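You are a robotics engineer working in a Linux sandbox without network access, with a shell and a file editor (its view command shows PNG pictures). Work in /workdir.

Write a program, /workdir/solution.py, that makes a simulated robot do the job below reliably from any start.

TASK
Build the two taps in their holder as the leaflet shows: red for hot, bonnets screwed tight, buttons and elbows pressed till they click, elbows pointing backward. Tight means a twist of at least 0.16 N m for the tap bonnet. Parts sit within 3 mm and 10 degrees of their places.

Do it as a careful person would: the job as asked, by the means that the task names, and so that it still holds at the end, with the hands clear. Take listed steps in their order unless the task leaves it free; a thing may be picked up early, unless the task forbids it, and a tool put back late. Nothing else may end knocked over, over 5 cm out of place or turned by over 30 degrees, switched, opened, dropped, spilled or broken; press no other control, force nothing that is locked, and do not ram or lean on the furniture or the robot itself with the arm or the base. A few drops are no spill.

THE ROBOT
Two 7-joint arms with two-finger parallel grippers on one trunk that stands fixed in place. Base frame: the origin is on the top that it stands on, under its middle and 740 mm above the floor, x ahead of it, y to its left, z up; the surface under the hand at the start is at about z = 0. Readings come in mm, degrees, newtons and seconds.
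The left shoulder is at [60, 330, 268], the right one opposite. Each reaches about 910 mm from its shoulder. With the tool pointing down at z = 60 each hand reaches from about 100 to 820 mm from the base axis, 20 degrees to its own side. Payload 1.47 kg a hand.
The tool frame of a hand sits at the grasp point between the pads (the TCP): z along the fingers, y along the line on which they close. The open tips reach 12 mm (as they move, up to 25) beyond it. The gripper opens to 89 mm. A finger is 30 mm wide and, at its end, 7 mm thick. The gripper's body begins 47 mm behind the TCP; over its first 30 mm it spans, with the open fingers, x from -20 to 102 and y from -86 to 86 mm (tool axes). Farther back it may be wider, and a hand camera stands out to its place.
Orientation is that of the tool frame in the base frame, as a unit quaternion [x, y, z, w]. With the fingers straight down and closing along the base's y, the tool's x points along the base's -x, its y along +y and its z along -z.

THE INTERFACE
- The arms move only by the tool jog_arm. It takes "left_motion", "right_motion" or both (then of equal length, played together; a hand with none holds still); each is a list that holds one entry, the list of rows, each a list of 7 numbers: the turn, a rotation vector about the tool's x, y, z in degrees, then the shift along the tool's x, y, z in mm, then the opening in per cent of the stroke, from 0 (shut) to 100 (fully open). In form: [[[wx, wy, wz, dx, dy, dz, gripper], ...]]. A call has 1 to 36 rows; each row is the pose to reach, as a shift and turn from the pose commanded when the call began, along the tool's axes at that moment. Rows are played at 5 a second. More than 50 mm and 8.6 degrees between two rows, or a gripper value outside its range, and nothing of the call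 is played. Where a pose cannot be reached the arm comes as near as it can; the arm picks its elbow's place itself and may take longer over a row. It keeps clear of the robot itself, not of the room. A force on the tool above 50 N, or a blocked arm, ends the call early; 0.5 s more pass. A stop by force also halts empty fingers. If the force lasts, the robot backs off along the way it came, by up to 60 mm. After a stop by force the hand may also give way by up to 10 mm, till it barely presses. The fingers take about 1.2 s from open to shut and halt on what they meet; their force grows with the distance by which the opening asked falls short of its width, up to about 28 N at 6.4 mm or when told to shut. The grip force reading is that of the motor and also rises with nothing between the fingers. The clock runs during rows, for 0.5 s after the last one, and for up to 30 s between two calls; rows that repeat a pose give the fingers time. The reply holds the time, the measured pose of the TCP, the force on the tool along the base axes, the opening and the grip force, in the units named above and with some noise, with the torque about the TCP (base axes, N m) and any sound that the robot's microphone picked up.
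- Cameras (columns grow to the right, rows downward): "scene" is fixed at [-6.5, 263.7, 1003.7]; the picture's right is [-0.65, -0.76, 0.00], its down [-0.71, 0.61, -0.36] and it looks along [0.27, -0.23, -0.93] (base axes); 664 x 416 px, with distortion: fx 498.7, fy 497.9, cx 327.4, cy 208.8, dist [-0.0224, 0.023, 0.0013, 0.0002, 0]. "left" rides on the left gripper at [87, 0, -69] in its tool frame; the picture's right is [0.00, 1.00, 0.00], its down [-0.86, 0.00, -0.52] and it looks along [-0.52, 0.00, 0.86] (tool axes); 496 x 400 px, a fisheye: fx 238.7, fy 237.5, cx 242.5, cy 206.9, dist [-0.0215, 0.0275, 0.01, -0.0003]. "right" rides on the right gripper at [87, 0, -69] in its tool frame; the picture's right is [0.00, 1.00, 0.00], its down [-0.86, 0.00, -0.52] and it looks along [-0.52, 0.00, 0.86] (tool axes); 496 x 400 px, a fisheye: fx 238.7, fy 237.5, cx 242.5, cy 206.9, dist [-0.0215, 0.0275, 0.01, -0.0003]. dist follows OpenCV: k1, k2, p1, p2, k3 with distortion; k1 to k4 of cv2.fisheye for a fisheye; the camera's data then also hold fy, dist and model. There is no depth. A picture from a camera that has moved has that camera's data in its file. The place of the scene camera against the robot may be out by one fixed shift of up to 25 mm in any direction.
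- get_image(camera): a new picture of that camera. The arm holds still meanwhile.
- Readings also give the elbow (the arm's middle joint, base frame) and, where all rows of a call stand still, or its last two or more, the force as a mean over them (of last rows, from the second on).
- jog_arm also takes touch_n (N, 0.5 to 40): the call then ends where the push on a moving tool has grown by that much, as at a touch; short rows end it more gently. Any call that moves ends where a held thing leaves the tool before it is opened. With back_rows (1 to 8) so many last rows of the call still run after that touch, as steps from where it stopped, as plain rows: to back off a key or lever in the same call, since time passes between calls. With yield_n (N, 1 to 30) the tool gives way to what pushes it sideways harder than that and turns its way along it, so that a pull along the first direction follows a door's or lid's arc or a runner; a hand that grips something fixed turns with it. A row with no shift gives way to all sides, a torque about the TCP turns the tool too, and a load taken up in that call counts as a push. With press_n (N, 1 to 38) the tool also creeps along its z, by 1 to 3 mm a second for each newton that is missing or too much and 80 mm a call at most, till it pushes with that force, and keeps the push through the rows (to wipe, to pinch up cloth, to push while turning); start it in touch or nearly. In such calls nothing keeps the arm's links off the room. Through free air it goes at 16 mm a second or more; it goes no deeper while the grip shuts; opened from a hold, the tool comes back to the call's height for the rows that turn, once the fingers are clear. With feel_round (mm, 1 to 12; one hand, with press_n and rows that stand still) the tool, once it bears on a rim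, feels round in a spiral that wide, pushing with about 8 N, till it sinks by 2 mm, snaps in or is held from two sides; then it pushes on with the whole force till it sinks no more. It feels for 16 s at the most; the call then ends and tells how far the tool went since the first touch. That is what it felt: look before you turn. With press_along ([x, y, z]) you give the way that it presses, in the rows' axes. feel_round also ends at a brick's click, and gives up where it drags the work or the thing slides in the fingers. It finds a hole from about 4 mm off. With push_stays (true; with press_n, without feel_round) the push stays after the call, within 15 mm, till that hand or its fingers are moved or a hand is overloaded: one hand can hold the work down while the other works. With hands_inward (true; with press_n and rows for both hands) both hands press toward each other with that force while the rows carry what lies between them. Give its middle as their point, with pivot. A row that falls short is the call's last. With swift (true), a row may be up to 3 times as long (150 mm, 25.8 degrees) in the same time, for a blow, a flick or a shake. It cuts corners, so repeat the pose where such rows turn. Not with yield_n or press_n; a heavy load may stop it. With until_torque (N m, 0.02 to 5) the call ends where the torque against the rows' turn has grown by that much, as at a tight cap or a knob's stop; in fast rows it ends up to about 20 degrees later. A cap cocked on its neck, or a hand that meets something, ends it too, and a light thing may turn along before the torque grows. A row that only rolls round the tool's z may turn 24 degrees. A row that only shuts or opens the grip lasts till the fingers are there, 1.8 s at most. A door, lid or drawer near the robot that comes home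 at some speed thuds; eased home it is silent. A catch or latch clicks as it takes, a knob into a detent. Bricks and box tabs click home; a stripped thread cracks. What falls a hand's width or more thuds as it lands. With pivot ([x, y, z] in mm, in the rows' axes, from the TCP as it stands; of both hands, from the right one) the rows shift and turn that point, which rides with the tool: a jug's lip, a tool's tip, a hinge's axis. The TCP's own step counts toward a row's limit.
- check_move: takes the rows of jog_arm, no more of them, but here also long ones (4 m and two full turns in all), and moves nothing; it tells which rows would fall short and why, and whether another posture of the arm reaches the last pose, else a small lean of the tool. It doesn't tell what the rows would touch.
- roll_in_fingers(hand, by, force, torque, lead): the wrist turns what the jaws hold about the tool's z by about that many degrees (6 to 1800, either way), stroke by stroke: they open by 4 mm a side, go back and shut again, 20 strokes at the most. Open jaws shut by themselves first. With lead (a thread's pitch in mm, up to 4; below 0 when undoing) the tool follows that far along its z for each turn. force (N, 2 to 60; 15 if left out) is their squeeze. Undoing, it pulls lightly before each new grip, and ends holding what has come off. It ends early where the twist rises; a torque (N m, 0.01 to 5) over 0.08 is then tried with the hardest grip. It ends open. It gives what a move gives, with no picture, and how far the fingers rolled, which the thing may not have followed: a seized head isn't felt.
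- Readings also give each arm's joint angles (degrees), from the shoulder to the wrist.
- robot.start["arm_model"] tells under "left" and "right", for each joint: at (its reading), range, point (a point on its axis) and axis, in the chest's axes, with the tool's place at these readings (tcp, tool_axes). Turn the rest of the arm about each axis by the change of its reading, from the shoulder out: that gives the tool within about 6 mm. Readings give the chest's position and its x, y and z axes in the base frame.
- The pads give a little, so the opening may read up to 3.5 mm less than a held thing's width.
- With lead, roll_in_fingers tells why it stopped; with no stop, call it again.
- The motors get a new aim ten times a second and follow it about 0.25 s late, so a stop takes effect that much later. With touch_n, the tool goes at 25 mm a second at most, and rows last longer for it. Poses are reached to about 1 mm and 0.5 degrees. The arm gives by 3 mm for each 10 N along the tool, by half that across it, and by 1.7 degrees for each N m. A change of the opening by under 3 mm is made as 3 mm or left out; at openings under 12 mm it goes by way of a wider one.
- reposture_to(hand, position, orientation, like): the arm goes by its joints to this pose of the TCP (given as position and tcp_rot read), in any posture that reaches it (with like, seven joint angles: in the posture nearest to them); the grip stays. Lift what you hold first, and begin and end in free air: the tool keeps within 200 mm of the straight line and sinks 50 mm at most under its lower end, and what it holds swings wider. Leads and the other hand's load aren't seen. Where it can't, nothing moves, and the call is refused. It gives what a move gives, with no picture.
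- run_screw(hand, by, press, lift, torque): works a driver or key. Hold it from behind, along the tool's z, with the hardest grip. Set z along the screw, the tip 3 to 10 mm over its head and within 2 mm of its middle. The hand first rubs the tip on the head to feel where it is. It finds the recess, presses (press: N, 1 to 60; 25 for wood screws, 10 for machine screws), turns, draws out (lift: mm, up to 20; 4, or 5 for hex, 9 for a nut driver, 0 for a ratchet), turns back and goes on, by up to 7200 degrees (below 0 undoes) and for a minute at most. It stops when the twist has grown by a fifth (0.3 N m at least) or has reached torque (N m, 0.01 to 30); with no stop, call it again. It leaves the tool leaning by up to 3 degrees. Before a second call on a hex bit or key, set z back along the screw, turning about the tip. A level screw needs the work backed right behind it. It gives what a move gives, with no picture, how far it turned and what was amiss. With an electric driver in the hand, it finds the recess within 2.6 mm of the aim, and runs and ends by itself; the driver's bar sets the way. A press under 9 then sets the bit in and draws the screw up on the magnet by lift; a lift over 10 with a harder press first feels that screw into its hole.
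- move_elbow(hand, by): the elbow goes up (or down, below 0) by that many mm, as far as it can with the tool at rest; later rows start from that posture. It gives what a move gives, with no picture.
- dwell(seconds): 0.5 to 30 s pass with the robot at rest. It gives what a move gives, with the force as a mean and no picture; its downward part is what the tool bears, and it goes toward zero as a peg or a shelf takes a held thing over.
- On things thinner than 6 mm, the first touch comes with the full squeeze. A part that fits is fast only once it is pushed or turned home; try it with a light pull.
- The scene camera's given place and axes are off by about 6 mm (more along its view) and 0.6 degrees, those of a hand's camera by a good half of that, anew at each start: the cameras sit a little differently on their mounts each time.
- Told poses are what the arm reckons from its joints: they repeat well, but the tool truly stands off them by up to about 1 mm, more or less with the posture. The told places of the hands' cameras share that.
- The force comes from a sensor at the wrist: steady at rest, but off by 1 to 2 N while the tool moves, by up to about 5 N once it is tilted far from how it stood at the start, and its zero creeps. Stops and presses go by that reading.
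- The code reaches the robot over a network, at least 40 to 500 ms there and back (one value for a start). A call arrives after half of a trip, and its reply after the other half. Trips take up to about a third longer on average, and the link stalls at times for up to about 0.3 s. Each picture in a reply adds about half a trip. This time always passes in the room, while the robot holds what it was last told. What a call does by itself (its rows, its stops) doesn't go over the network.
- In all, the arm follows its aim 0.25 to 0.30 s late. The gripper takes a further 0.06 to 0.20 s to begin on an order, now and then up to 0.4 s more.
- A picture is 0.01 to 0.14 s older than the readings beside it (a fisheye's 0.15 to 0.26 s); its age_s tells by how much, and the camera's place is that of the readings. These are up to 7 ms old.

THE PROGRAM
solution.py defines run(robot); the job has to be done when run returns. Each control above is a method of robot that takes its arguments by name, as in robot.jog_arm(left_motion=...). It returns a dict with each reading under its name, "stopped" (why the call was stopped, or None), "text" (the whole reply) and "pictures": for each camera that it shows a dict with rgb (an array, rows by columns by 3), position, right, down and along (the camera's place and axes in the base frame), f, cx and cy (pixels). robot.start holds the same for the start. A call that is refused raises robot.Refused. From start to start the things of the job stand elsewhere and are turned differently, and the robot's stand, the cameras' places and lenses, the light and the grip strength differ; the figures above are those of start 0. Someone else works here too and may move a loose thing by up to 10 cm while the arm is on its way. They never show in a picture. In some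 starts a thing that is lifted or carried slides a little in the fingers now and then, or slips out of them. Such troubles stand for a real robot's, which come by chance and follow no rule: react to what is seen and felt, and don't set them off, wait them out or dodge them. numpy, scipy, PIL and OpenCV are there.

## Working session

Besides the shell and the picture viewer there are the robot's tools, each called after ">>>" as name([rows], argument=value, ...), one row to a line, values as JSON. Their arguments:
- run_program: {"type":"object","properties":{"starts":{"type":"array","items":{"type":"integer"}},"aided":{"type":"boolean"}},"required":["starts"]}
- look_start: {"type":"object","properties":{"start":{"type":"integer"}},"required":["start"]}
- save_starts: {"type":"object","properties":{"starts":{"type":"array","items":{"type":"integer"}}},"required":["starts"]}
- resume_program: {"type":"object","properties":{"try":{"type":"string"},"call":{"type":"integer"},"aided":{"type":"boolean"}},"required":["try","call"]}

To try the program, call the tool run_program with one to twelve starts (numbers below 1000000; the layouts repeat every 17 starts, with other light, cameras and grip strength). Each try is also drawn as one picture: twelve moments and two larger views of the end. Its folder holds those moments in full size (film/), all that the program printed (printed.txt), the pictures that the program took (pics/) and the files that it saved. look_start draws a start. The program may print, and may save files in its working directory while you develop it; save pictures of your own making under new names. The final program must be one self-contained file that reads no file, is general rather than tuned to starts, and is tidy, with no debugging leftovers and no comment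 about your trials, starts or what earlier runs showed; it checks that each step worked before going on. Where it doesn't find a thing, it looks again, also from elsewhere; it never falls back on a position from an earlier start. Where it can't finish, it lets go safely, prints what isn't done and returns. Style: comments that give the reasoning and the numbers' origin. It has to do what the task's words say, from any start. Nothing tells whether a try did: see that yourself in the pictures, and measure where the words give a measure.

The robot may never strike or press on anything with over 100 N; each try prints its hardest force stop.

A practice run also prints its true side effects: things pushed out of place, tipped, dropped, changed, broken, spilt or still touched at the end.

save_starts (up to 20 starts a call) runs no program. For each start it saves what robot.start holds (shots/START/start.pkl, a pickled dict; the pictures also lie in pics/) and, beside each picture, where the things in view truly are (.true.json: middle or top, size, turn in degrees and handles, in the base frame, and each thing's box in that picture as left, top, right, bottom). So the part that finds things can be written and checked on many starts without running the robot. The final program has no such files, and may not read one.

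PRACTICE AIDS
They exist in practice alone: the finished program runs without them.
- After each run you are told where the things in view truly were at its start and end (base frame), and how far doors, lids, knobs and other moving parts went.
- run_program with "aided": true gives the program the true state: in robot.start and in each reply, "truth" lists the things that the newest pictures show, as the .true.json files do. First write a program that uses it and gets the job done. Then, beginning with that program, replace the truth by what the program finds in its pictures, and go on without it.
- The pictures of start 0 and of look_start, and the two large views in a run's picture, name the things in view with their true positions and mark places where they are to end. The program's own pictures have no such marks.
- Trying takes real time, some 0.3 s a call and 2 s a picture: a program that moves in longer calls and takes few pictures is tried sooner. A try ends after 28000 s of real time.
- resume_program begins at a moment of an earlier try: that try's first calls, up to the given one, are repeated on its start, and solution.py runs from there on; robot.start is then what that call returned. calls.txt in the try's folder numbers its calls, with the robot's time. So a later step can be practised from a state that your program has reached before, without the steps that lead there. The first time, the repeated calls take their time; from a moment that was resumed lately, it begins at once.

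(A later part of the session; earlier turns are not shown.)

```bash
cd /workdir && cat src/25_hand.py src/40_parts.py src/65_grasp.py
```

```text
# ---------------------------------------------------------------- the hand and the room

PAD = 15.0   # half the width of a finger


def box(low, high, step):
    """Points on the faces of a box."""
    axes = [np.linspace(a, b, int(np.ceil(abs(b - a) / step)) + 1) for a, b in zip(low, high)]
    points = np.stack(np.meshgrid(*axes), -1).reshape(-1, 3)
    return points[(np.isclose(points, low) | np.isclose(points, high)).any(1)]


def tube(radius, low, high, step, middle=(0, 0)):
    """Points on the wall and the ends of an upright cylinder."""
    angle = np.linspace(0, 2 * np.pi, int(2 * np.pi * radius / step) + 6, endpoint=False)
    circle = np.c_[np.cos(angle), np.sin(angle), np.zeros(len(angle))]
    rings = [(radius, z) for z in np.linspace(low, high, int((high - low) / step) + 2)]
    rings += [(r, z) for r in np.arange(0, radius, step) for z in (low, high)]
    return np.concatenate([circle * r + (*middle, z) for r, z in rings])


def reach(width):
    """How far the fingertips stand beyond the TCP; they swing on an arc as they open."""
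    return float(np.interp(width, (0, 8, 27, 36, 52.7, 70.7, 88.7), (24.4, 25.1, 25.1, 24.5, 22.4, 18.3, 12.4)))


def finger_boxes(width):
    gap, tip = width / 2, reach(width)
    boxes = np.array([((-PAD, gap, tip - 40), (PAD, gap + 7, tip)), ((-12, gap + 7, tip - 40), (12, gap + 14, tip - 7))])
    return np.r_[boxes, boxes * (1, -1, 1)]


def finger_points(*widths):
    """Points on the ends and the narrow sides of the fingers; only those can be the lowest."""
    clouds = []
    for corners in np.concatenate([finger_boxes(width) for width in widths]):
        cloud = box(*corners, 3.5)
        clouds.append(cloud[(cloud[:, 2] == corners[1, 2]) | (np.abs(cloud[:, 0]) == corners[1, 0])])
    return np.concatenate(clouds)


def link_boxes(width):
    """The links that carry the fingers, and the gripper's body."""
    gap, tip = width / 2, reach(width)
    links = np.array([((-15, gap, tip - 55), (15, gap + 23, tip - 39)), ((-15, gap + 20, tip - 65), (15, gap + 36, tip - 45)),
                      ((-15, 40, -75), (15, min(gap + 49, 86), tip - 52))])
    return np.r_[links, links * (1, -1, 1), [((-32, -54, -150), (32, 54, -47))]]


def hand_points(width):
    """The hand behind the fingers, with the camera, its bracket and the box opposite."""
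    rest = [((32, -12, -120), (76, 12, -80)), ((72, -20, -100), (112, 20, -55)), ((-58, -18, -120), (-32, 18, -72))]
    return np.concatenate([box(*corners, 14) for corners in (*link_boxes(width), *rest)])


def envelope(width, load=None):
    """All that rides with the tool while the fingers are no wider open than width."""
    points = np.r_[box((-PAD, -width / 2 - 14, 0), (PAD, width / 2 + 14, 25), 12), hand_points(width)]
    return points if load is None else np.r_[points, load]


class Room:
    """How high things stand on the bench, by the square millimetre, and the same grown sideways.

    loose_top is the height that clears any loose part, wherever someone may have moved it.
    """

    CORNER, SIZE = (-250, -1000), (1100, 2000)
    MARGINS = (1, 2, 3, 5, 8, 14, 25)

    def __init__(self, clouds, loose_top):
        self.loose_top = loose_top
        points, heights = np.concatenate(clouds), np.zeros(self.SIZE, np.float32)
        np.maximum.at(heights.reshape(-1), self.cells(points), points[:, 2].astype(np.float32))
        self.grown = {}
        for margin in range(1, self.MARGINS[-1] + 1):
            # Squares and crosses in turn grow a point into an octagon.
            shape = cv2.MORPH_RECT if margin % 2 else cv2.MORPH_CROSS
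            heights = cv2.dilate(heights, cv2.getStructuringElement(shape, (3, 3)))
            if margin in self.MARGINS:
                self.grown[margin] = heights

    def cells(self, points):
        i, j = ((points[..., k] + (0.5 - self.CORNER[k])).astype(np.int32).clip(0, self.SIZE[k] - 1) for k in (0, 1))
        return i * self.SIZE[1] + j

    def headroom(self, points, margin):
        """For each set of points, the least height above what stands within the margin of them."""
        return (points[..., 2] - self.grown[margin].take(self.cells(points))).min(-1)

    def headrooms(self, points):
        """The same for all margins, along the last axis."""
        cells = self.cells(points)
        return np.stack([(points[..., 2] - heights.take(cells)).min(-1) for heights in self.grown.values()], -1)

    def widest(self, headrooms, above):
        """The widest margin that leaves that much headroom."""
        return ((headrooms > above) * self.MARGINS).max(-1)

    def elbowroom(self, points, above):
        return self.widest(self.headrooms(points), above)

# ---------------------------------------------------------------- the parts
#
# All sizes are in mm and were measured in close pictures. The holder's frame lies on the bench midway
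# between its sockets, with x pointing backward (away from the labels) and y towards HOT. A part's frame
# lies in the middle of its lower end, with z pointing up when the part is fitted.

SIDES = {"red": 1, "blue": -1}
SPACING = 42.0        # from the middle to each tap
POST = 50.0           # from a tap back to the post that takes its elbow
BOARD = 6.0           # top of the parts board
RAIL = 13.0           # top of the two short rails on it, where the washers lie
PLATE = 10.0          # top of the holder's plate, on which the block's legs come to stand
SOCKET_TOP = 26.0


def rod(radius, low, high, x=0.0, y=0.0):
    """An upright cylinder: its two ends and its radius."""
    return np.array([x, y, low], float), np.array([x, y, high], float), radius


def across(axis):
    """Two unit vectors square to an axis and to each other."""
    first = unit(np.cross(axis, Y if abs(axis[1]) < 0.9 else X))
    return np.array([first, np.cross(axis, first)])


class Shape:
    """A part as a set of cylinders, with the mouths of its bores and the turns in which it comes to rest."""

    def __init__(self, rods, rests, bores=(), coils=0, bulk=()):
        self.solid, self.coils = () if coils else rods, coils
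        self.cloud = np.concatenate([*bulk] + [placed(pose(np.c_[across(unit(b - a)).T, unit(b - a)], a),
                                                      tube(radius, 0, np.linalg.norm(b - a), 1.0)) for a, b, radius in rods])
        self.middle, self.height = self.cloud.mean(0), self.cloud[:, 2].max()
        self.rests = [pose(R, -(R @ self.middle) * (1, 1, 0) - (self.cloud @ R[2]).min() * Z) for R in rests]
        self.round = all(not a[:2].any() and not b[:2].any() for a, b, _ in rods)
        self.radius = max(radius for _, _, radius in rods)
        rims = []
        for a, b, radius in rods:
            axis = unit(b - a)
            for share in np.linspace(0, 1, max(coils, 2)):
                rims.append(self.rim(a + share * (b - a), axis, radius, 1, 2 * share - 1))
        self.rims = np.concatenate(rims)
        self.mouths = [self.rim(np.array(middle, float), Z, radius, -1, way) for middle, radius, way in bores]

    @staticmethod
    def rim(middle, axis, radius, outward, upward):
        angle = np.linspace(0, 2 * np.pi, int(2.5 * radius) + 6, endpoint=False)
        out = np.c_[np.cos(angle), np.sin(angle)] @ across(axis)
        return np.stack([middle + radius * out, np.cross(axis, out), outward * out + upward * axis], 1)

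    def edges(self, eyes):
        """For each eye: the edge points (place, direction, way out), which lie on the outline and which are in sight."""
        edges = [np.broadcast_to(rim, (len(eyes), *rim.shape)) for rim in (self.rims, *self.mouths)]
        for a, b, radius in self.solid:
            axis, count = unit(b - a), int(np.linalg.norm(b - a) / 2.5) + 1
            away = eyes - a - np.outer((eyes - a) @ axis, axis)
            near = np.minimum(radius / (np.linalg.norm(away, axis=1, keepdims=True) + 1e-9), 1)
            for way in (1, -1):
                out = (near * unit(away) + way * np.sqrt(1 - near ** 2) * np.cross(axis, unit(away)))[:, None]
                points = a + (b - a) * (np.arange(count)[:, None] + 0.5) / count + radius * out
                edges.append(np.stack(np.broadcast_arrays(points, axis, out), 2))
        edges = np.concatenate(edges, 1)
        return edges, *self.misses(eyes, edges[:, :, 0] + 0.2 * edges[:, :, 2])

    def misses(self, eyes, points):
        """Which rays from the eyes through the points miss the shape altogether, and which do up to their point."""
        ray = points - eyes[:, None]
        outline, visible = np.ones((2, *ray.shape[:2]), bool)
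        for a, b, radius in self.solid:
            # The stretch of each ray between the cylinder's ends, and the stretch within its wall.
            axis, length = unit(b - a), np.linalg.norm(b - a)
            start, rise = ((eyes - a) @ axis)[:, None], ray @ axis + 1e-9
            ends = np.sort([-start / rise, (length - start) / rise], 0)
            flat, offset = ray @ across(axis).T, ((eyes - a) @ across(axis).T)[:, None]
            square = np.sum(flat ** 2, 2) + 1e-9
            nearest = -np.sum(flat * offset, 2) / square
            half = np.sqrt(np.maximum(nearest ** 2 - (np.sum(offset ** 2, 2) - radius ** 2) / square, 0))
            enter, leave = np.maximum(ends[0], nearest - half), np.minimum(ends[1], nearest + half)
            outline &= enter >= leave
            visible &= enter >= np.minimum(leave, 1)
        return outline, visible


UPRIGHT, LYING, UPSIDE_DOWN = np.eye(3), turn(Y, 90), turn(Y, 180)
TAPS = (SPACING, -SPACING)
SHAPES = {
    "seal": Shape([rod(9, 0, 12)], [UPRIGHT, LYING]),
    # A plunger lies on the edge of its disc and the end of its stem.
    "plunger": Shape([rod(8.5, 0, 5), rod(3, 5, 46)], [UPRIGHT, turn(Y, 97.5)]),
    "spring": Shape([rod(6, 0.5, 13.5)], [UPRIGHT, LYING], coils=5),
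    "washer": Shape([rod(9, 0, 5)], [UPRIGHT, LYING]),
    "bonnet": Shape([rod(17.3, 0, 23.3)], [UPRIGHT, LYING, UPSIDE_DOWN], [((0, 0, 24), 3.5, 1), ((0, 0, 0), 12.5, -1)]),
    "button": Shape([rod(12, 0, 14)], [UPRIGHT, LYING]),
    # An elbow's nozzle points along its x; it lies on its socket and the nozzle's end, either way round.
    "elbow": Shape([rod(10.5, 0, 13), rod(9, 13, 27), (20 * Z, 20 * Z + 26.5 * X, 4.5)],
                   [LYING @ turn(Z, 76), LYING @ turn(Z, -76), UPRIGHT]),
    # The block has two chambers joined by a web, and behind each a post on a leg, joined to it by a pipe.
    "block": Shape([part for y in TAPS for part in (rod(14.3, 18, 44, 0, y), rod(12.5, 44, 56, 0, y),
                                                    rod(9, 24, 39, POST, y), rod(5.5, 39, 50, POST, y))],
                   [UPRIGHT], [((0, y, 56), 9.65, 1) for y in TAPS],
                   bulk=[box((-4, -SPACING, 22), (4, SPACING, 42), 1)] + [
                       cloud for y in TAPS for cloud in (tube(9, 0, 18, 2, (0, y)), tube(4, 0, 24, 2, (POST, y)),
                                                         box((0, y - 5, 27), (POST, y + 5, 38), 1))]),
    "chamber": Shape([rod(14.3, 18, 44), rod(12.5, 44, 56)], [UPRIGHT], [((0, 0, 56), 9.65, 1)], bulk=[tube(9, 0, 18, 2)]),
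}

# ---------------------------------------------------------------- choosing a grip

# The stretch of its axis on which the pads take a part, and its width there. The block goes by its web.
GRIPS = {"block": (26, 42, 8), "seal": (0.5, 11.5, 18), "plunger": (8, 45, 6), "spring": (0, 14, 13), "washer": (0, 5, 18),
         "bonnet": (2, 22, 34.5), "button": (0.5, 13.5, 24), "elbow": (0.5, 13, 21)}
# Heights of a part's lower end over the holder's foot: where it enters or is entered, where it comes to rest
# by its weight, and the highest at which it is guided well enough to be let go.
SEATS = {"block": (26, 10, 12), "seal": (66, 38, 61.5), "plunger": (66, 50, 58), "spring": (96, 55, 84),
         "washer": (96, 69.5, 84), "bonnet": (77, 64, 66.5), "button": (96, 89, 91), "elbow": (60, 51.5, 56)}
STANDOFF = 30.0   # the open fingers come and go along their own direction for this far


class Grip:
    """A way to hold a part: its pose in the tool frame, its width there and the opening that the fingers need round it."""

    def __init__(self, part, held, width, spare, worth):
        self.part, self.held, self.worth = part, held, worth
        self.width, self.open = width, width + spare

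    @property
    def pick(self):
        return self.tool_for(self.part.T)

    def tool_for(self, T):
        """Where the tool stands when the part has the pose, or the poses, T."""
        return T @ np.linalg.inv(self.held)


def standing_off(T):
    return T @ pose(p=-STANDOFF * Z)


def leaning(T):
    return np.degrees(np.arccos(np.clip(-T[..., 2, 2], -1, 1)))


def pad_spots(width):
    """Places on the pads, and a little beyond their edges, where the middle of a grip may lie."""
    return np.array([(x, 0, reach(width) - z) for x in np.arange(-18, 18.1, 1) for z in np.arange(-6, 15.1, 0.5)])


def finger_headrooms(fingers, R, origin, spots, room):
    """Headrooms of the fingers with the origin on each spot. Raising the hand only adds to them, so few need looking up."""
    level, shifts = unit(np.cross(R[:, 1], Z)), -spots @ R.T
    used, which = np.unique(np.rint(shifts @ level), return_inverse=True)
    return room.headrooms(fingers @ R.T + origin + used[:, None, None] * level)[which] + shifts[:, 2:]


def finger_room(fingers, R, origin, spots, room):
    """From 0 to 2, how much room the fingers have beside and under them; far below 0 where it is too little."""
    rooms = finger_headrooms(fingers, R, origin, spots, room)
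    margin = room.widest(rooms, 1.2)
    return np.where(margin >= 2, np.minimum(margin, 8) / 8 + np.minimum(rooms[:, 1], 3) / 3, -np.inf)


def grips(part, seat, room, leans, spare, tight=False):
    """Ways to hold a part that leave the fingers room both where it lies and at its seat.

    The fingers close square to the part's axis, from any side and with any lean. A lying part is
    taken by a corner of the pads and goes in with the hand leaning the other way. With no seat,
    the part is only to be moved on the bench. In a tight place the pads' corners are offered too,
    which put the hand off to either side.
    """
    low, high, width = GRIPS[part.kind]
    _, rest, highest = SEATS[part.kind]
    tip, middle, grid = reach(width), (low + high) / 2 * Z, pad_spots(width)
    fingers, shut = finger_points(width, width + spare), finger_points(width)
    stretch = np.arange(low + 0.125, high, 0.25) - middle[2]
    yaws = (90, -90) if part.kind == "block" else heading(part.T[2, :3]) + np.arange(0, 360, 15)
    found = []
    for lean in leans:
        axes = [R for R in (tool_axes(yaw, lean) for yaw in yaws)
                if leaning(part.T[:3, :3] @ R) < 62 and abs(part.T[2, :3] @ R[:, 1]) < 0.2]
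        if not axes:
            continue
        on_pad = grid[:, None] + stretch[:, None] * axes[0][2]
        overlap = 0.25 * ((np.abs(on_pad[..., 0]) < PAD - 0.5) & (on_pad[..., 2] < tip)).sum(1)
        hold = 3 * np.minimum(overlap / min(high - low - 1, 14), 1) ** 0.5 - np.abs(grid[:, 0]) / 30
        # How low the part gets at its seat before the fingers meet something, from the best side.
        lowest = rest if seat is None else np.min([
            0.5 - finger_headrooms(shut, seat[:3, :3] @ tool_axes(yaw, lean), seat[:3, 3] + middle, grid, room)[:, 0]
            for yaw in range(0, 360, 45)], 0)
        hold -= 0.7 * np.clip((lowest - rest) / (highest - rest), 0, 1) ** 6
        good = (overlap >= min(3.9, 0.55 * (high - low))) & (lowest <= highest)
        spots, hold = grid[good], hold[good]
        for R in axes if good.any() else ():
            # Nothing of the part that is wider than the grip may be in the fingers' way.
            wide = (part.shape.cloud - middle) @ R
            wide = wide[(np.abs(wide[:, 1]) > width / 2 + 1) & (np.abs(wide[:, 1]) < width / 2 + spare / 2 + 15)]
            wide = np.unique(np.rint(wide * (1, 0, 1)), axis=0) + spots[:, None]
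            blocked = ((np.abs(wide[..., 0]) < PAD + 2) & (wide[..., 2] < tip + 2)).any(1)
            worth = hold + finger_room(fingers, part.T[:3, :3] @ R, placed(part.T, middle), spots, room) - 9 * blocked
            slant = (leaning(part.T[:3, :3] @ R) if seat is None else abs(lean)) / 90
            for k in {np.argmax(worth + 0.12 * side * spots[:, 0]) for side in ((-1, 0, 1) if tight else (0,))}:
                if worth[k] > 0:
                    found.append(Grip(part, pose(R.T, spots[k] - middle @ R), width, spare, worth[k] - slant - slant ** 2))
    return found


def outer_grips(part, room, spare):
    """More ways to hold a part just to move it: by its outermost points, wherever those face each other."""
    found = []
    for yaw in heading(part.T[:3, 2]) + np.arange(0, 360, 15):
        closing = tool_axes(yaw)[:, 1]
        along = part.cloud @ closing
        width, sides = np.ptp(along), [part.cloud[np.abs(along - end) < 1.2] for end in (along.min(), along.max())]
        middle = (sides[0].mean(0) + sides[1].mean(0)) / 2
        # The pads' friction is 0.4; the line from contact to contact stays well within that.
        if width > 60 or unit(sides[1].mean(0) - middle) @ closing < 0.97:
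            continue
        spots, fingers = pad_spots(width), finger_points(width, width + spare)
        for lean in range(-20, 61, 10):
            R = tool_axes(yaw, lean)
            on_pad = [(side[::len(side) // 40 + 1] - middle) @ R + spots[:, None] for side in sides]
            share = np.min([((np.abs(side[..., 0]) < PAD - 1) & (side[..., 2] < reach(width) - 1)).mean(1) for side in on_pad], 0)
            worth = np.where(share > 0.35, 2.5 * share ** 0.5 + finger_room(fingers, R, middle, spots, room), 0)
            if worth.max() > 0:
                tool = pose(R, middle - R @ spots[worth.argmax()])
                found.append(Grip(part, np.linalg.inv(tool) @ part.T, width, spare, worth.max() - abs(lean) / 90 - (lean / 90) ** 2))
    return found


def merits(arm, poses, width, room):
    """For tool poses: a merit for the hand's room and the arm's posture that is above 0 where they will do, and the posture."""
    margin = room.elbowroom(placed(poses, hand_points(width)), 4)
    q, merit = np.zeros((len(poses), 7)), np.full(len(poses), -np.inf)
    fits = margin >= 3
    if fits.any():
        # The hand also has to get there, from behind and from above.
        off = standing_off(poses[fits])
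        q[fits], merit[fits] = arm.postures(poses[fits], room, off, pose(p=50 * Z) @ off)
    return np.where(merit > 0, merit + np.minimum(margin, 25) / 25, -np.inf), q


def release_heights(grip, seats, room):
    """For each way of turning the part on its seat, the lowest that it gets before the fingers meet something."""
    tools = grip.tool_for(seats)
    fingers = np.r_[finger_points(grip.width, grip.open), finger_points(grip.open) - STANDOFF / 2 * Z]
    return np.maximum(SEATS[grip.part.kind][1], 0.5 - room.headroom(placed(tools, fingers), 1))


def best_seating(arm, grip, seat, room, q_from, slack=0.0):
    """The best turn of the held part on its seat, as (worth, the part's pose when it is let go); None if there is none."""
    kind = grip.part.kind
    _, rest, highest = SEATS[kind]
    spins = np.array([0] if kind == "block" else range(-180, 180, 15))
    seats = np.array([seat @ pose(turn(Z, spin)) for spin in spins])
    heights = release_heights(grip, seats, room)
    seats[:, 2, 3] += heights
    seats, spins, heights = (array[heights <= highest + slack] for array in (seats, spins, heights))
    if not len(seats):
        return None
    merit, q = merits(arm, grip.tool_for(seats), grip.open, room)
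    # An elbow that is set on askew has to be turned afterwards.
    worth = merit - (heights - rest) / (highest - rest) - np.abs(q[:, 6] - q_from[6]) / 400 - (kind == "elbow") * (spins != 0) * 0.7
    return (worth.max(), seats[worth.argmax()]) if np.isfinite(worth.max()) else None


def picks(part, seat, arms, bench, like=None):
    """Lists of ways to pick a part up, as (worth, arm, grip, posture), the best first.

    A grip straight along the part's axis is the surest, so those come first; last come ways in which the
    fingers open less. With like, the hand's turn stays near that one.
    """
    room, whole, ways_up = bench.room(without=part), bench.room(), [part]
    if part.kind in ("seal", "spring", "washer") and part.T[2, 2] < 0.7:
        # Their two ends are alike.
        ways_up.append(Part(part.kind, part.colour, part.T @ pose(UPSIDE_DOWN, part.shape.height * Z), part.score))
    leans = range(-150, 151, 10) if seat is None else range(-90, 91, 10)
    for leans, spare in (((0,), 14), (leans, 14), (leans, 8)):
        ways, choices = [grip for way_up in ways_up for grip in grips(way_up, seat, room, leans, spare, spare < 10)], []
        if seat is None and len(leans) > 1:
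            ways += outer_grips(part, room, spare)
        for width in {round(grip.open) for grip in ways}:
            alike = [grip for grip in ways if round(grip.open) == width]
            poses = np.array([grip.pick for grip in alike])
            clear = whole.elbowroom(placed(standing_off(poses), np.r_[finger_points(width), hand_points(width)]), 2) >= 1
            for arm in arms:
                merit, q = merits(arm, poses, width, room)
                merit -= np.linalg.norm(poses[:, :2, 3] - arm.foot[:2], axis=1) / 1000 + 0.5 * (spare < 10)
                if like is not None:
                    merit -= np.linalg.norm(rotvec(like.T @ poses[:, :3, :3]), axis=1) / 200
                choices += [(grip.worth + merit[k], arm, grip, q[k]) for k, grip in enumerate(alike) if clear[k] and np.isfinite(merit[k])]
        yield sorted(choices, key=lambda choice: -choice[0])


class Plan:
    """Which arm takes a part, how, and to which pose on the bench if it cannot go straight to its seat."""

    def __init__(self, worth=-np.inf, arm=None, grip=None, stop=None):
        self.worth, self.arm, self.grip, self.stop = worth, arm, grip, stop


def direct(part, seat, arms, bench, like=None):
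    """The best way to take a part straight to its seat. An easy one is worth about 8, a bare one 3."""
    room, best = bench.room(without=part), Plan()
    for choices, enough in zip(picks(part, seat, arms, bench, like), (6.5, 4.5, 0)):
        tried = set()
        for worth, arm, grip, q in choices:
            # For a round part the seat looks the same from each side, so one grip of each lean tells for all.
            sort = arm.side, round(grip.held[0, 2], 1), 0 if part.shape.round else round(grip.held[1, 0], 1)
            if sort not in tried and worth + 2 > best.worth:
                tried.add(sort)
                seating = best_seating(arm, grip, seat, room, q)
                if seating and worth + seating[0] > best.worth:
                    best = Plan(worth + seating[0], arm, grip)
        if best.worth > enough:
            break
    return best


def relay(part, seat, arms, bench, like=None):
    """The best way to move a part to a clearing, turned so that it can be taken to its seat from there."""
    room, best = bench.room(without=part), Plan()
    choices = sorted(itertools.chain(*picks(part, None, arms, bench, like)), key=lambda choice: -choice[0])[:30]
    to_origin = pose(p=-np.r_[part.middle[:2], part.cloud[:, 2].min()])
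    for place in bench.clearings(room)[:4] if choices else ():
        for yaw in range(0, 360, 45):
            shift = pose(turn(Z, yaw), place) @ to_origin
            poses = shift @ np.array([grip.pick for _, _, grip, _ in choices])
            merit = {arm: merits(arm, poses, 40, room)[0] for arm in {arm for _, arm, _, _ in choices}}
            first, arm, grip = max(((worth + merit[arm][k] - abs(wrap(yaw)) / 400, arm, grip)
                                    for k, (worth, arm, grip, _) in enumerate(choices)), key=lambda choice: choice[0])
            if first > best.worth:
                second = direct(Part(part.kind, part.colour, shift @ part.T), seat, arms, bench).worth
                # The worse of the two moves counts most.
                worth = 0.8 * min(first, second) + 0.2 * max(first, second)
                if worth > best.worth:
                    best = Plan(worth, arm, grip, shift @ grip.part.T)
        if best.worth > 5.5:
            break
    return best


def plan(part, seat, arms, bench, like=None):
    """The straight way, unless it is poor and a stop on the way is plainly better."""
    best = direct(part, seat, arms, bench, like)
    if best.worth < 4.5:
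        other = relay(part, seat, arms, bench, like)
        best = other if other.worth > best.worth + 1 else best
    return best
```

```bash
cd /workdir && cat src/75_handling.py src/80_job.py
```

```text
# ---------------------------------------------------------------- handling a part

TOUCH = 4.0   # N; the force reading is off by up to 2 N while the tool moves

# How far apart the tries lie when a part does not go in: about the play that it has there.
PLAY = {"block": 0.7, "seal": 0.8, "plunger": 1.5, "spring": 2.0, "washer": 1.0, "bonnet": 0.9, "button": 0.8, "elbow": 0.6}
# The aim itself, then two rings round it.
TRIES = np.array([np.zeros(3)] + [turn(Z, bearing) @ X * far for far, bearings in (
    (1, (0, 180, 60, 240, 120, 300)), (1.9, (30, 210, 90, 270, 150, 330)), (2.7, (0, 180, 60, 240, 120, 300))) for bearing in bearings])


def holds(arm, grip):
    """Whether the opening is the part's width; pads and rubber give, so it may read up to 3.5 mm less."""
    return arm.opening == 0 and -3.5 < arm.width - grip.width < 2


def let_go(arm, grip):
    arm.fingers(grip.open)
    arm.move(standing_off(arm.aim), step=10)


def pick(arm, grip, room):
    """Takes a part that has just been seen closely, and lifts it."""
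    part = grip.part
    arm.travel(standing_off(grip.pick), room, grip.open)
    seen = refine(part, [arm.look()])
    if seen.score < 0.4 * part.score or np.linalg.norm(seen.middle - part.middle) > 2.5:
        raise Trouble(f"the {part.kind} is no longer where it was seen")
    if arm.move(grip.pick, step=4, touch_n=TOUCH + 1):
        if np.linalg.norm((arm.pose - grip.pick)[:3, 3]) > 2.5:
            arm.move(standing_off(grip.pick), step=10)
            arm.barred.append(grip.pick)
            raise Trouble(f"the fingers met something on the way to the {part.kind}")
        arm.move(shifted(arm.aim, 1.2 * Z))
    arm.fingers(0)
    if not holds(arm, grip):
        width = arm.width
        let_go(arm, grip)
        arm.barred.append(grip.pick)
        raise Trouble(f"the fingers shut to {width:.1f} mm, which is not the {part.kind}")
    # The fingers centre the part between them; along the pads it stays where it was.
    grip.held = shifted(grip.held, (np.linalg.inv(arm.pose) @ part.T - grip.held)[:3, 3] * (1, 0, 1))


def carry(arm, grip, T, room):
    """Takes the held part to a pose in free air."""
    arm.travel(grip.tool_for(T), room, 0.0, placed(grip.held, grip.part.shape.cloud[::7]))
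    if not holds(arm, grip):
        raise Trouble(f"the {grip.part.kind} slipped out")


def has_slid(arm, grip):
    """Looks at the held part and, if it has slid in the fingers, corrects the grip.

    One picture gives no depth, so the part is taken to have slid the way its weight pulls.
    """
    shot, part = arm.look(), grip.part
    start, closing = arm.pose @ grip.held, arm.pose[:3, 1]
    down = unit(closing * closing[2] - Z)
    still, slid = (match(part.kind, part.colour, np.array([shifted(start, slide * down) for slide in slides]), [shot], 0, 1)[0]
                   for slides in (np.arange(-2, 2.1, 0.5), np.arange(2, 12, 0.5)))
    rough = slid if slid.score > still.score + 0.1 else still
    x, agree = np.array([(rough.T - start)[:3, 3] @ down, 0]), rough.score
    if not part.shape.coils:
        finer, agree = adjust(lambda x, _: shifted(rough.T, x[0] * down + x[1] * closing), rough.edges, (3, 0.5), [shot], (3, 2))
        x += finer
    slid = agree > 0.4 and x[0] > 1.8
    if slid:
        grip.held = np.linalg.inv(arm.pose) @ shifted(start, x[0] * down)
    return slid, x, agree


def put_down(arm, grip, T, room):
    """Sets the held part down on the bench, in a pose that it can rest in."""
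    carry(arm, grip, shifted(T, 15 * Z), room)
    if arm.move(grip.tool_for(shifted(T, 0.3 * Z)), step=2, touch_n=TOUCH):
        arm.move(shifted(arm.aim, 1.2 * Z))
    let_go(arm, grip)


def insert(arm, grip, seat, target, entry, room):
    """Lowers the held part on to its seat and lets go.

    seat is the place on the map, target the same as this arm has measured it, and entry the place of
    the stem's loose top, which the part has to find first.
    """
    kind = grip.part.kind
    mouth, rest, highest = SEATS[kind]
    for _ in range(3):
        seating = best_seating(arm, grip, seat, room, arm.q, slack=1.5)
        if seating is None:
            raise Trouble(f"the {kind} does not fit in as it is held")
        goal = target @ np.linalg.inv(seat) @ seating[1]
        lowest, off = goal[2, 3] - target[2, 3], (entry - target[:3, 3]) * (1, 1, 0)

        def at(height, aside):
            return grip.tool_for(shifted(goal, (height - lowest) * Z + aside))

        carry(arm, grip, shifted(goal, (max(mouth, 96 * (kind == "bonnet")) + 15 - lowest) * Z + off), room)
        if not has_slid(arm, grip)[0]:
            break
    for aside in TRIES * PLAY[kind]:
        stop = arm.move(at(mouth + 3, off + aside), step=4, touch_n=TOUCH)
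        stop = stop or arm.move(at(max(mouth - 4, lowest), off + aside), at(lowest, aside * (not off.any())), step=1.5, touch_n=TOUCH)
        if not holds(arm, grip):
            raise Trouble(f"the {kind} slipped out")
        height = (arm.pose @ grip.held)[2, 3] - target[2, 3]
        if not stop or height < highest + 1:
            if stop:
                arm.move(shifted(arm.aim, 1.2 * Z))
            let_go(arm, grip)
            return
        arm.move(shifted(arm.aim, max(mouth + 3 - height, 3) * Z), step=4)
    raise Trouble(f"the {kind} does not go in")


def upright(arms, points, yaws, spins, fingers, room):
    """The arm and the turn in which a hand, fingers down, can stand at a point and turn through the spins.

    points holds the place as each arm reckons it; the arm that is already out has the first call.
    """
    options = []
    for arm in arms:
        for yaw in yaws:
            poses = np.array([pose(tool_axes(yaw + spin), points[arm]) for spin in spins])
            merit, q = merits(arm, poses, max(fingers), room)
            margin = room.elbowroom(placed(poses, finger_points(*fingers)), 1).min()
            if np.isfinite(merit).all() and np.abs(np.diff(q, axis=0)).max(initial=0) < 60:
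                options.append((merit.min() + min(margin, 8) / 4 - arm.parked - abs(q[0, 6] - arm.q[6]) / 400, arm, yaw))
    if not options:
        raise Trouble("no hand can stand upright there")
    return max(options, key=lambda option: option[0])[1:]


def press(arm, touch, most, room):
    """Presses with the shut fingertips, which meet the part at the pose touch, till it clicks; tells whether it did."""
    arm.travel(shifted(touch, 15 * Z), room, 0.0)
    arm.wait()
    zero, arm.heard = arm.force, ""
    arm.move(shifted(touch, -2 * Z), step=1.5, touch_n=TOUCH)
    for _ in range(16):
        push = arm.force - zero
        if "snap" in arm.heard or push[2] > most:
            break
        # Under load the arm also gives sideways, by 0.15 mm a newton; left so, that would tip the block.
        arm.move(shifted(arm.aim, np.r_[0.15 * push[:2], -1.3]))
    arm.move(shifted(arm.aim, 20 * Z), step=5)
    return "snap" in arm.heard


# ---------------------------------------------------------------- the job

# The leaflet's steps; all but the first are done for both taps.
STEPS = [("block", "white")] + [(kind, colour) for kind in ("seal", "plunger", "spring", "washer", "bonnet", "button", "elbow")
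                                for colour in SIDES]
# How high a part's lower end stands over the holder's foot in the finished tap.
HOME = {"block": 10, "seal": 38, "plunger": 50, "spring": 55, "washer": 69.5, "bonnet": 56, "button": 88, "elbow": 50.3}
COLOURS = {"block": "white", "seal": "orange", "spring": "steel", "washer": "brass", "bonnet": "white"}
TWIST = 0.28   # N m; well over the 0.16 asked for, and under half of what the thread bears


class Job:
    def __init__(self, robot):
        self.robot = robot
        self.arms = [Arm(robot, side) for side in ("left", "right")]
        for arm, other in (self.arms, self.arms[::-1]):
            arm.other = other
        self.bench = Bench(self.arms)
        # The block and the tops of the stems have play. Where they were last seen is kept in the holder's frame.
        self.block, self.stems = pose(p=PLATE * Z), {}
        self.done = []

    @property
    def arm(self):
        """The arm that is out."""
        return min(self.arms, key=lambda arm: arm.parked)

    def seat(self, kind, tap, arm=None):
        """The frame under a part's place, level with the holder's foot: on the map, or as an arm finds it."""
        point = np.array([POST * (kind == "elbow"), SPACING * SIDES.get(tap, 0), 50])
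        if arm is None or kind == "block":
            return (arm or self.bench).holder @ pose(p=point * (1, 1, 0))
        return arm.holder @ pose(turn(Z, heading(self.block[:3, 0])), placed(self.block, point) * (1, 1, 0))

    def part(self, kind, tap, height, arm=None):
        return Part(kind, COLOURS.get(kind, tap), shifted(self.seat(kind, tap, arm), height * Z))

    def bring(self, kind, tap):
        """Finds a part, takes it to its seat, with a stop on the way if need be, and lets go of it there."""
        bench, seat = self.bench, self.seat(kind, tap)
        for _ in range(3):
            part, best = find(kind, tap, seat, self.arms, bench)
            arm, grip = best.arm, best.grip
            pick(arm, grip, bench.room())
            bench.forget(part)
            room = bench.room()
            try:
                if best.stop is None:
                    target = self.seat(kind, tap, arm)
                    entry = placed(arm.holder, self.stems[tap]) if kind in ("spring", "washer", "bonnet") else target[:3, 3]
                    return insert(arm, grip, seat, target, entry, room)
                put_down(arm, grip, best.stop, room)
                bench.loose.append(Part(kind, part.colour, best.stop, 1.0))
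            except Trouble:
                arm.wait()
                if holds(arm, grip):
                    put_down(arm, grip, part.T, room)
                    bench.loose.append(part)
                    arm.barred.append(grip.pick)
                    raise
                place = (arm.pose @ grip.held)[:3, 3]
                let_go(arm, grip)
                # What is lost over the seat may have fallen into it.
                if np.linalg.norm((place - seat[:3, 3])[:2]) < 20:
                    return
                bench.missed.append((kind, place))
                raise
        raise Trouble("it cannot be taken to its place")

    def look(self, kind, tap):
        """Looks at the block and at a part that should stand on it; gives the part as seen."""
        arm = self.arm
        point = shifted(self.seat(kind, tap), 60 * Z)[:3, 3]
        shots = look_round(arm, self.bench, point, 150, 3, arm.pose[:3, :3])
        if len(shots) < 2:
            arm = arm.other
            shots = look_round(arm, self.bench, point, 150, 3, tool_axes(heading(point - arm.foot) + 90 * arm.sign))
        part = self.part(kind, tap, SEATS[kind][1], arm)
        if kind in ("bonnet", "button", "elbow"):
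            poses = np.array([self.part(kind, tap, height, arm).T @ pose(turn(Z, spin))
                              for height in np.arange(HOME[kind], SEATS[kind][1] + 4, 1.5)
                              for spin in ([0] if part.shape.round else range(0, 360, 8))])
            part = match(kind, part.colour, poses, shots, 1.2, 1.2)[0]
        others = [self.part(*step, HOME[step[0]], arm) for step in self.done if step[0] in ("bonnet", "button", "elbow")]
        block = refine(Part("block", "white", arm.holder @ self.block), shots, tilt=0.5, rise=0.5,
                       among=others + [part] * (kind in ("bonnet", "button", "elbow")))
        local = np.linalg.inv(arm.holder) @ block.T
        if block.score > 0.3 and np.linalg.norm(local[:3, 3] - PLATE * Z) < 2.5 and np.linalg.norm(rotvec(local[:3, :3])) < 3:
            self.block = local
        elif kind != "block":
            raise Trouble("the block does not sit in its holder")
        if kind in ("plunger", "spring", "washer"):
            chamber = Part("chamber", "white", shifted(self.seat(kind, tap, arm), PLATE * Z))
            plunger = refine(self.part("plunger", tap, HOME["plunger"], arm), shots, tilt=2, rise=3,
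                             among=[chamber] + [part] * (kind == "washer"))
            self.stems[tap] = placed(np.linalg.inv(arm.holder) @ plunger.T, plunger.shape.height * Z)
            return plunger if kind == "plunger" else refine(part, shots, tilt=3, rise=3, among=[plunger])
        if kind == "seal":
            # Deep in the chamber it shows only by its colour, which must not reach up the wall.
            tints = [(shot, shot.tints(["orange"])[..., 0]) for shot in shots]
            face, mouth = placed(part.T, tube(5, 12, 12, 2)), placed(part.T, tube(9, 28, 28, 1))
            part.score = max(float(shot.sample(shot.project(face)[None], tint).mean()) for shot, tint in tints)
            for shot, tint in tints:
                wall = mouth[np.linalg.norm(shot.at_height(shot.project(mouth), part.T[2, 3] + 12) - face.mean(0), axis=1) > 11.5]
                if len(wall) > 15:
                    part.score -= float(shot.sample(shot.project(wall)[None], tint).mean())
            return part
        return block if kind == "block" else refine(part, shots, tilt=3, rise=3)

    def sits(self, kind, tap):
        """The part's pose on its seat, if it is seen to stand there, loose or home; else None."""
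        part = self.look(kind, tap)
        if kind == "seal" and part.score < 0:
            # It has jammed askew in the mouth, where flat fingertips set it straight.
            self.push(kind, tap, SEATS[kind][0], 6)
            part = self.look(kind, tap)
        off = np.linalg.inv(self.seat(kind, tap, self.arm)) @ part.T
        if (part.score > (0.1 if kind == "spring" else 0.3) and HOME[kind] - 2.5 < off[2, 3] < SEATS[kind][1] + 3
                and np.hypot(*off[:2, 3]) < 3 and off[2, 2] > 0.99):
            return off
        return None

    def over(self, kind, tap, height):
        return {arm: shifted(self.seat(kind, tap, arm), height * Z)[:3, 3] for arm in self.arms}

    def screw(self, tap, height):
        """Screws a bonnet down a turn at a time; the hand drifts as it rolls, so it is centred again for each."""
        room, width = self.bench.room(), GRIPS["bonnet"][2]
        points = self.over("bonnet", tap, height + 7 + reach(width))
        arm, yaw = upright(self.arms, points, range(0, 360, 30), (0, -35, -70, -35, 0, 35, 70), (width, width + 10), room)
        at = pose(tool_axes(yaw), points[arm])
        arm.travel(standing_off(at), room, width + 10)
        # The thread's pitch is 2 mm and it is four turns long.
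        stop = None
        for turns in range(7):
            if stop or arm.move(shifted(at, max(-2 * turns, HOME["bonnet"] - height) * Z), step=4, touch_n=TOUCH + 2):
                break
            stop = arm.read(self.robot.roll_in_fingers(hand=arm.side, by=360, force=25, torque=TWIST, lead=2))["stopped"]
            arm.aim = arm.pose
        arm.move(standing_off(arm.aim), step=10)
        return "torque asked for" in (stop or "")

    def aim_elbow(self, tap, spin):
        """Takes a loose elbow by its top, with the nozzle between the fingers, and turns it by spin."""
        room, spins = self.bench.room(), np.linspace(0, spin, int(abs(spin) / 20) + 2)
        # Held this high, the links of the fingers pass over the buttons.
        points = self.over("elbow", tap, 71 + reach(18))
        nozzle = heading(self.bench.holder[:3, 0]) - spin
        arm, yaw = upright(self.arms, points, (nozzle, nozzle + 180), spins, (18, 28), room)
        at = pose(tool_axes(yaw), points[arm])
        arm.travel(standing_off(at), room, 28)
        if not arm.move(at, step=3, touch_n=TOUCH):
            arm.fingers(0)
            arm.move(*(pose(tool_axes(yaw + spin), points[arm]) for spin in spins[1:]))
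            arm.fingers(28)
        arm.move(standing_off(arm.aim), step=10)

    def push(self, kind, tap, top, most):
        """Presses on a part, whose top stands at a height, with no more than a force; tells whether it clicked."""
        points, room = self.over(kind, tap, top + reach(0)), self.bench.room()
        arm, yaw = upright(self.arms, points, range(0, 360, 30), (0,), (0,), room)
        return press(arm, pose(tool_axes(yaw), points[arm]), most, room)

    def fit(self, kind, tap):
        """One step of the leaflet: it is worked on, and looked at after each go, till it is seen to be done."""
        name = kind if kind == "block" else f"{tap} tap's {kind}"
        brought, fast, troubles = False, False, []
        for arm in self.arms:
            arm.barred = []
        for _ in range(12):
            try:
                if not brought:
                    self.bring(kind, tap)
                    self.bench.fitted.append(self.part(kind, tap, SEATS[kind][1]))
                    brought, fast = True, SEATS[kind][1] == HOME[kind]
                T = self.sits(kind, tap)
                if T is None:
                    brought = False
                    self.bench.missed.append((kind, self.bench.fitted.pop().middle))
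                    raise Trouble("it is not on its seat")
                spin = -heading((self.block @ T)[:3, 0]) if kind == "elbow" else 0
                if abs(spin) > (7 if fast else 4):
                    # Turning an elbow undoes its catch.
                    fast = False
                    self.aim_elbow(tap, spin)
                elif fast and T[2, 3] < HOME[kind] + (1.5 if kind == "bonnet" else 3):
                    self.bench.fitted[-1] = self.part(kind, tap, HOME[kind])
                    return self.done.append((kind, tap))
                elif kind == "bonnet":
                    fast = self.screw(tap, T[2, 3])
                else:
                    # A button clicks at about 10 N and an elbow at about 22; either stands 1 mm higher till then.
                    fast = self.push(kind, tap, HOME[kind] + SHAPES[kind].height + 1, 24 if kind == "button" else 36)
            except Trouble as trouble:
                print(f"The {name}: {trouble}.")
                troubles.append(str(trouble))
                if troubles.count(troubles[-1]) > 4:
                    break
        raise Trouble(f"the {name} could not be fitted")

    def clear_hands(self):
        for arm in self.arms:
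            if not arm.parked:
                arm.park(self.bench.room())


def run(robot):
    job = Job(robot)
    try:
        survey(job.arms, job.bench)
        for step in STEPS:
            job.fit(*step)
        print("Both taps are built.")
    except Trouble as trouble:
        print(f"Stopped: {trouble}. Not done:", ", ".join(f"{kind} ({tap})" for kind, tap in STEPS[len(job.done):]))
    job.clear_hands()
```

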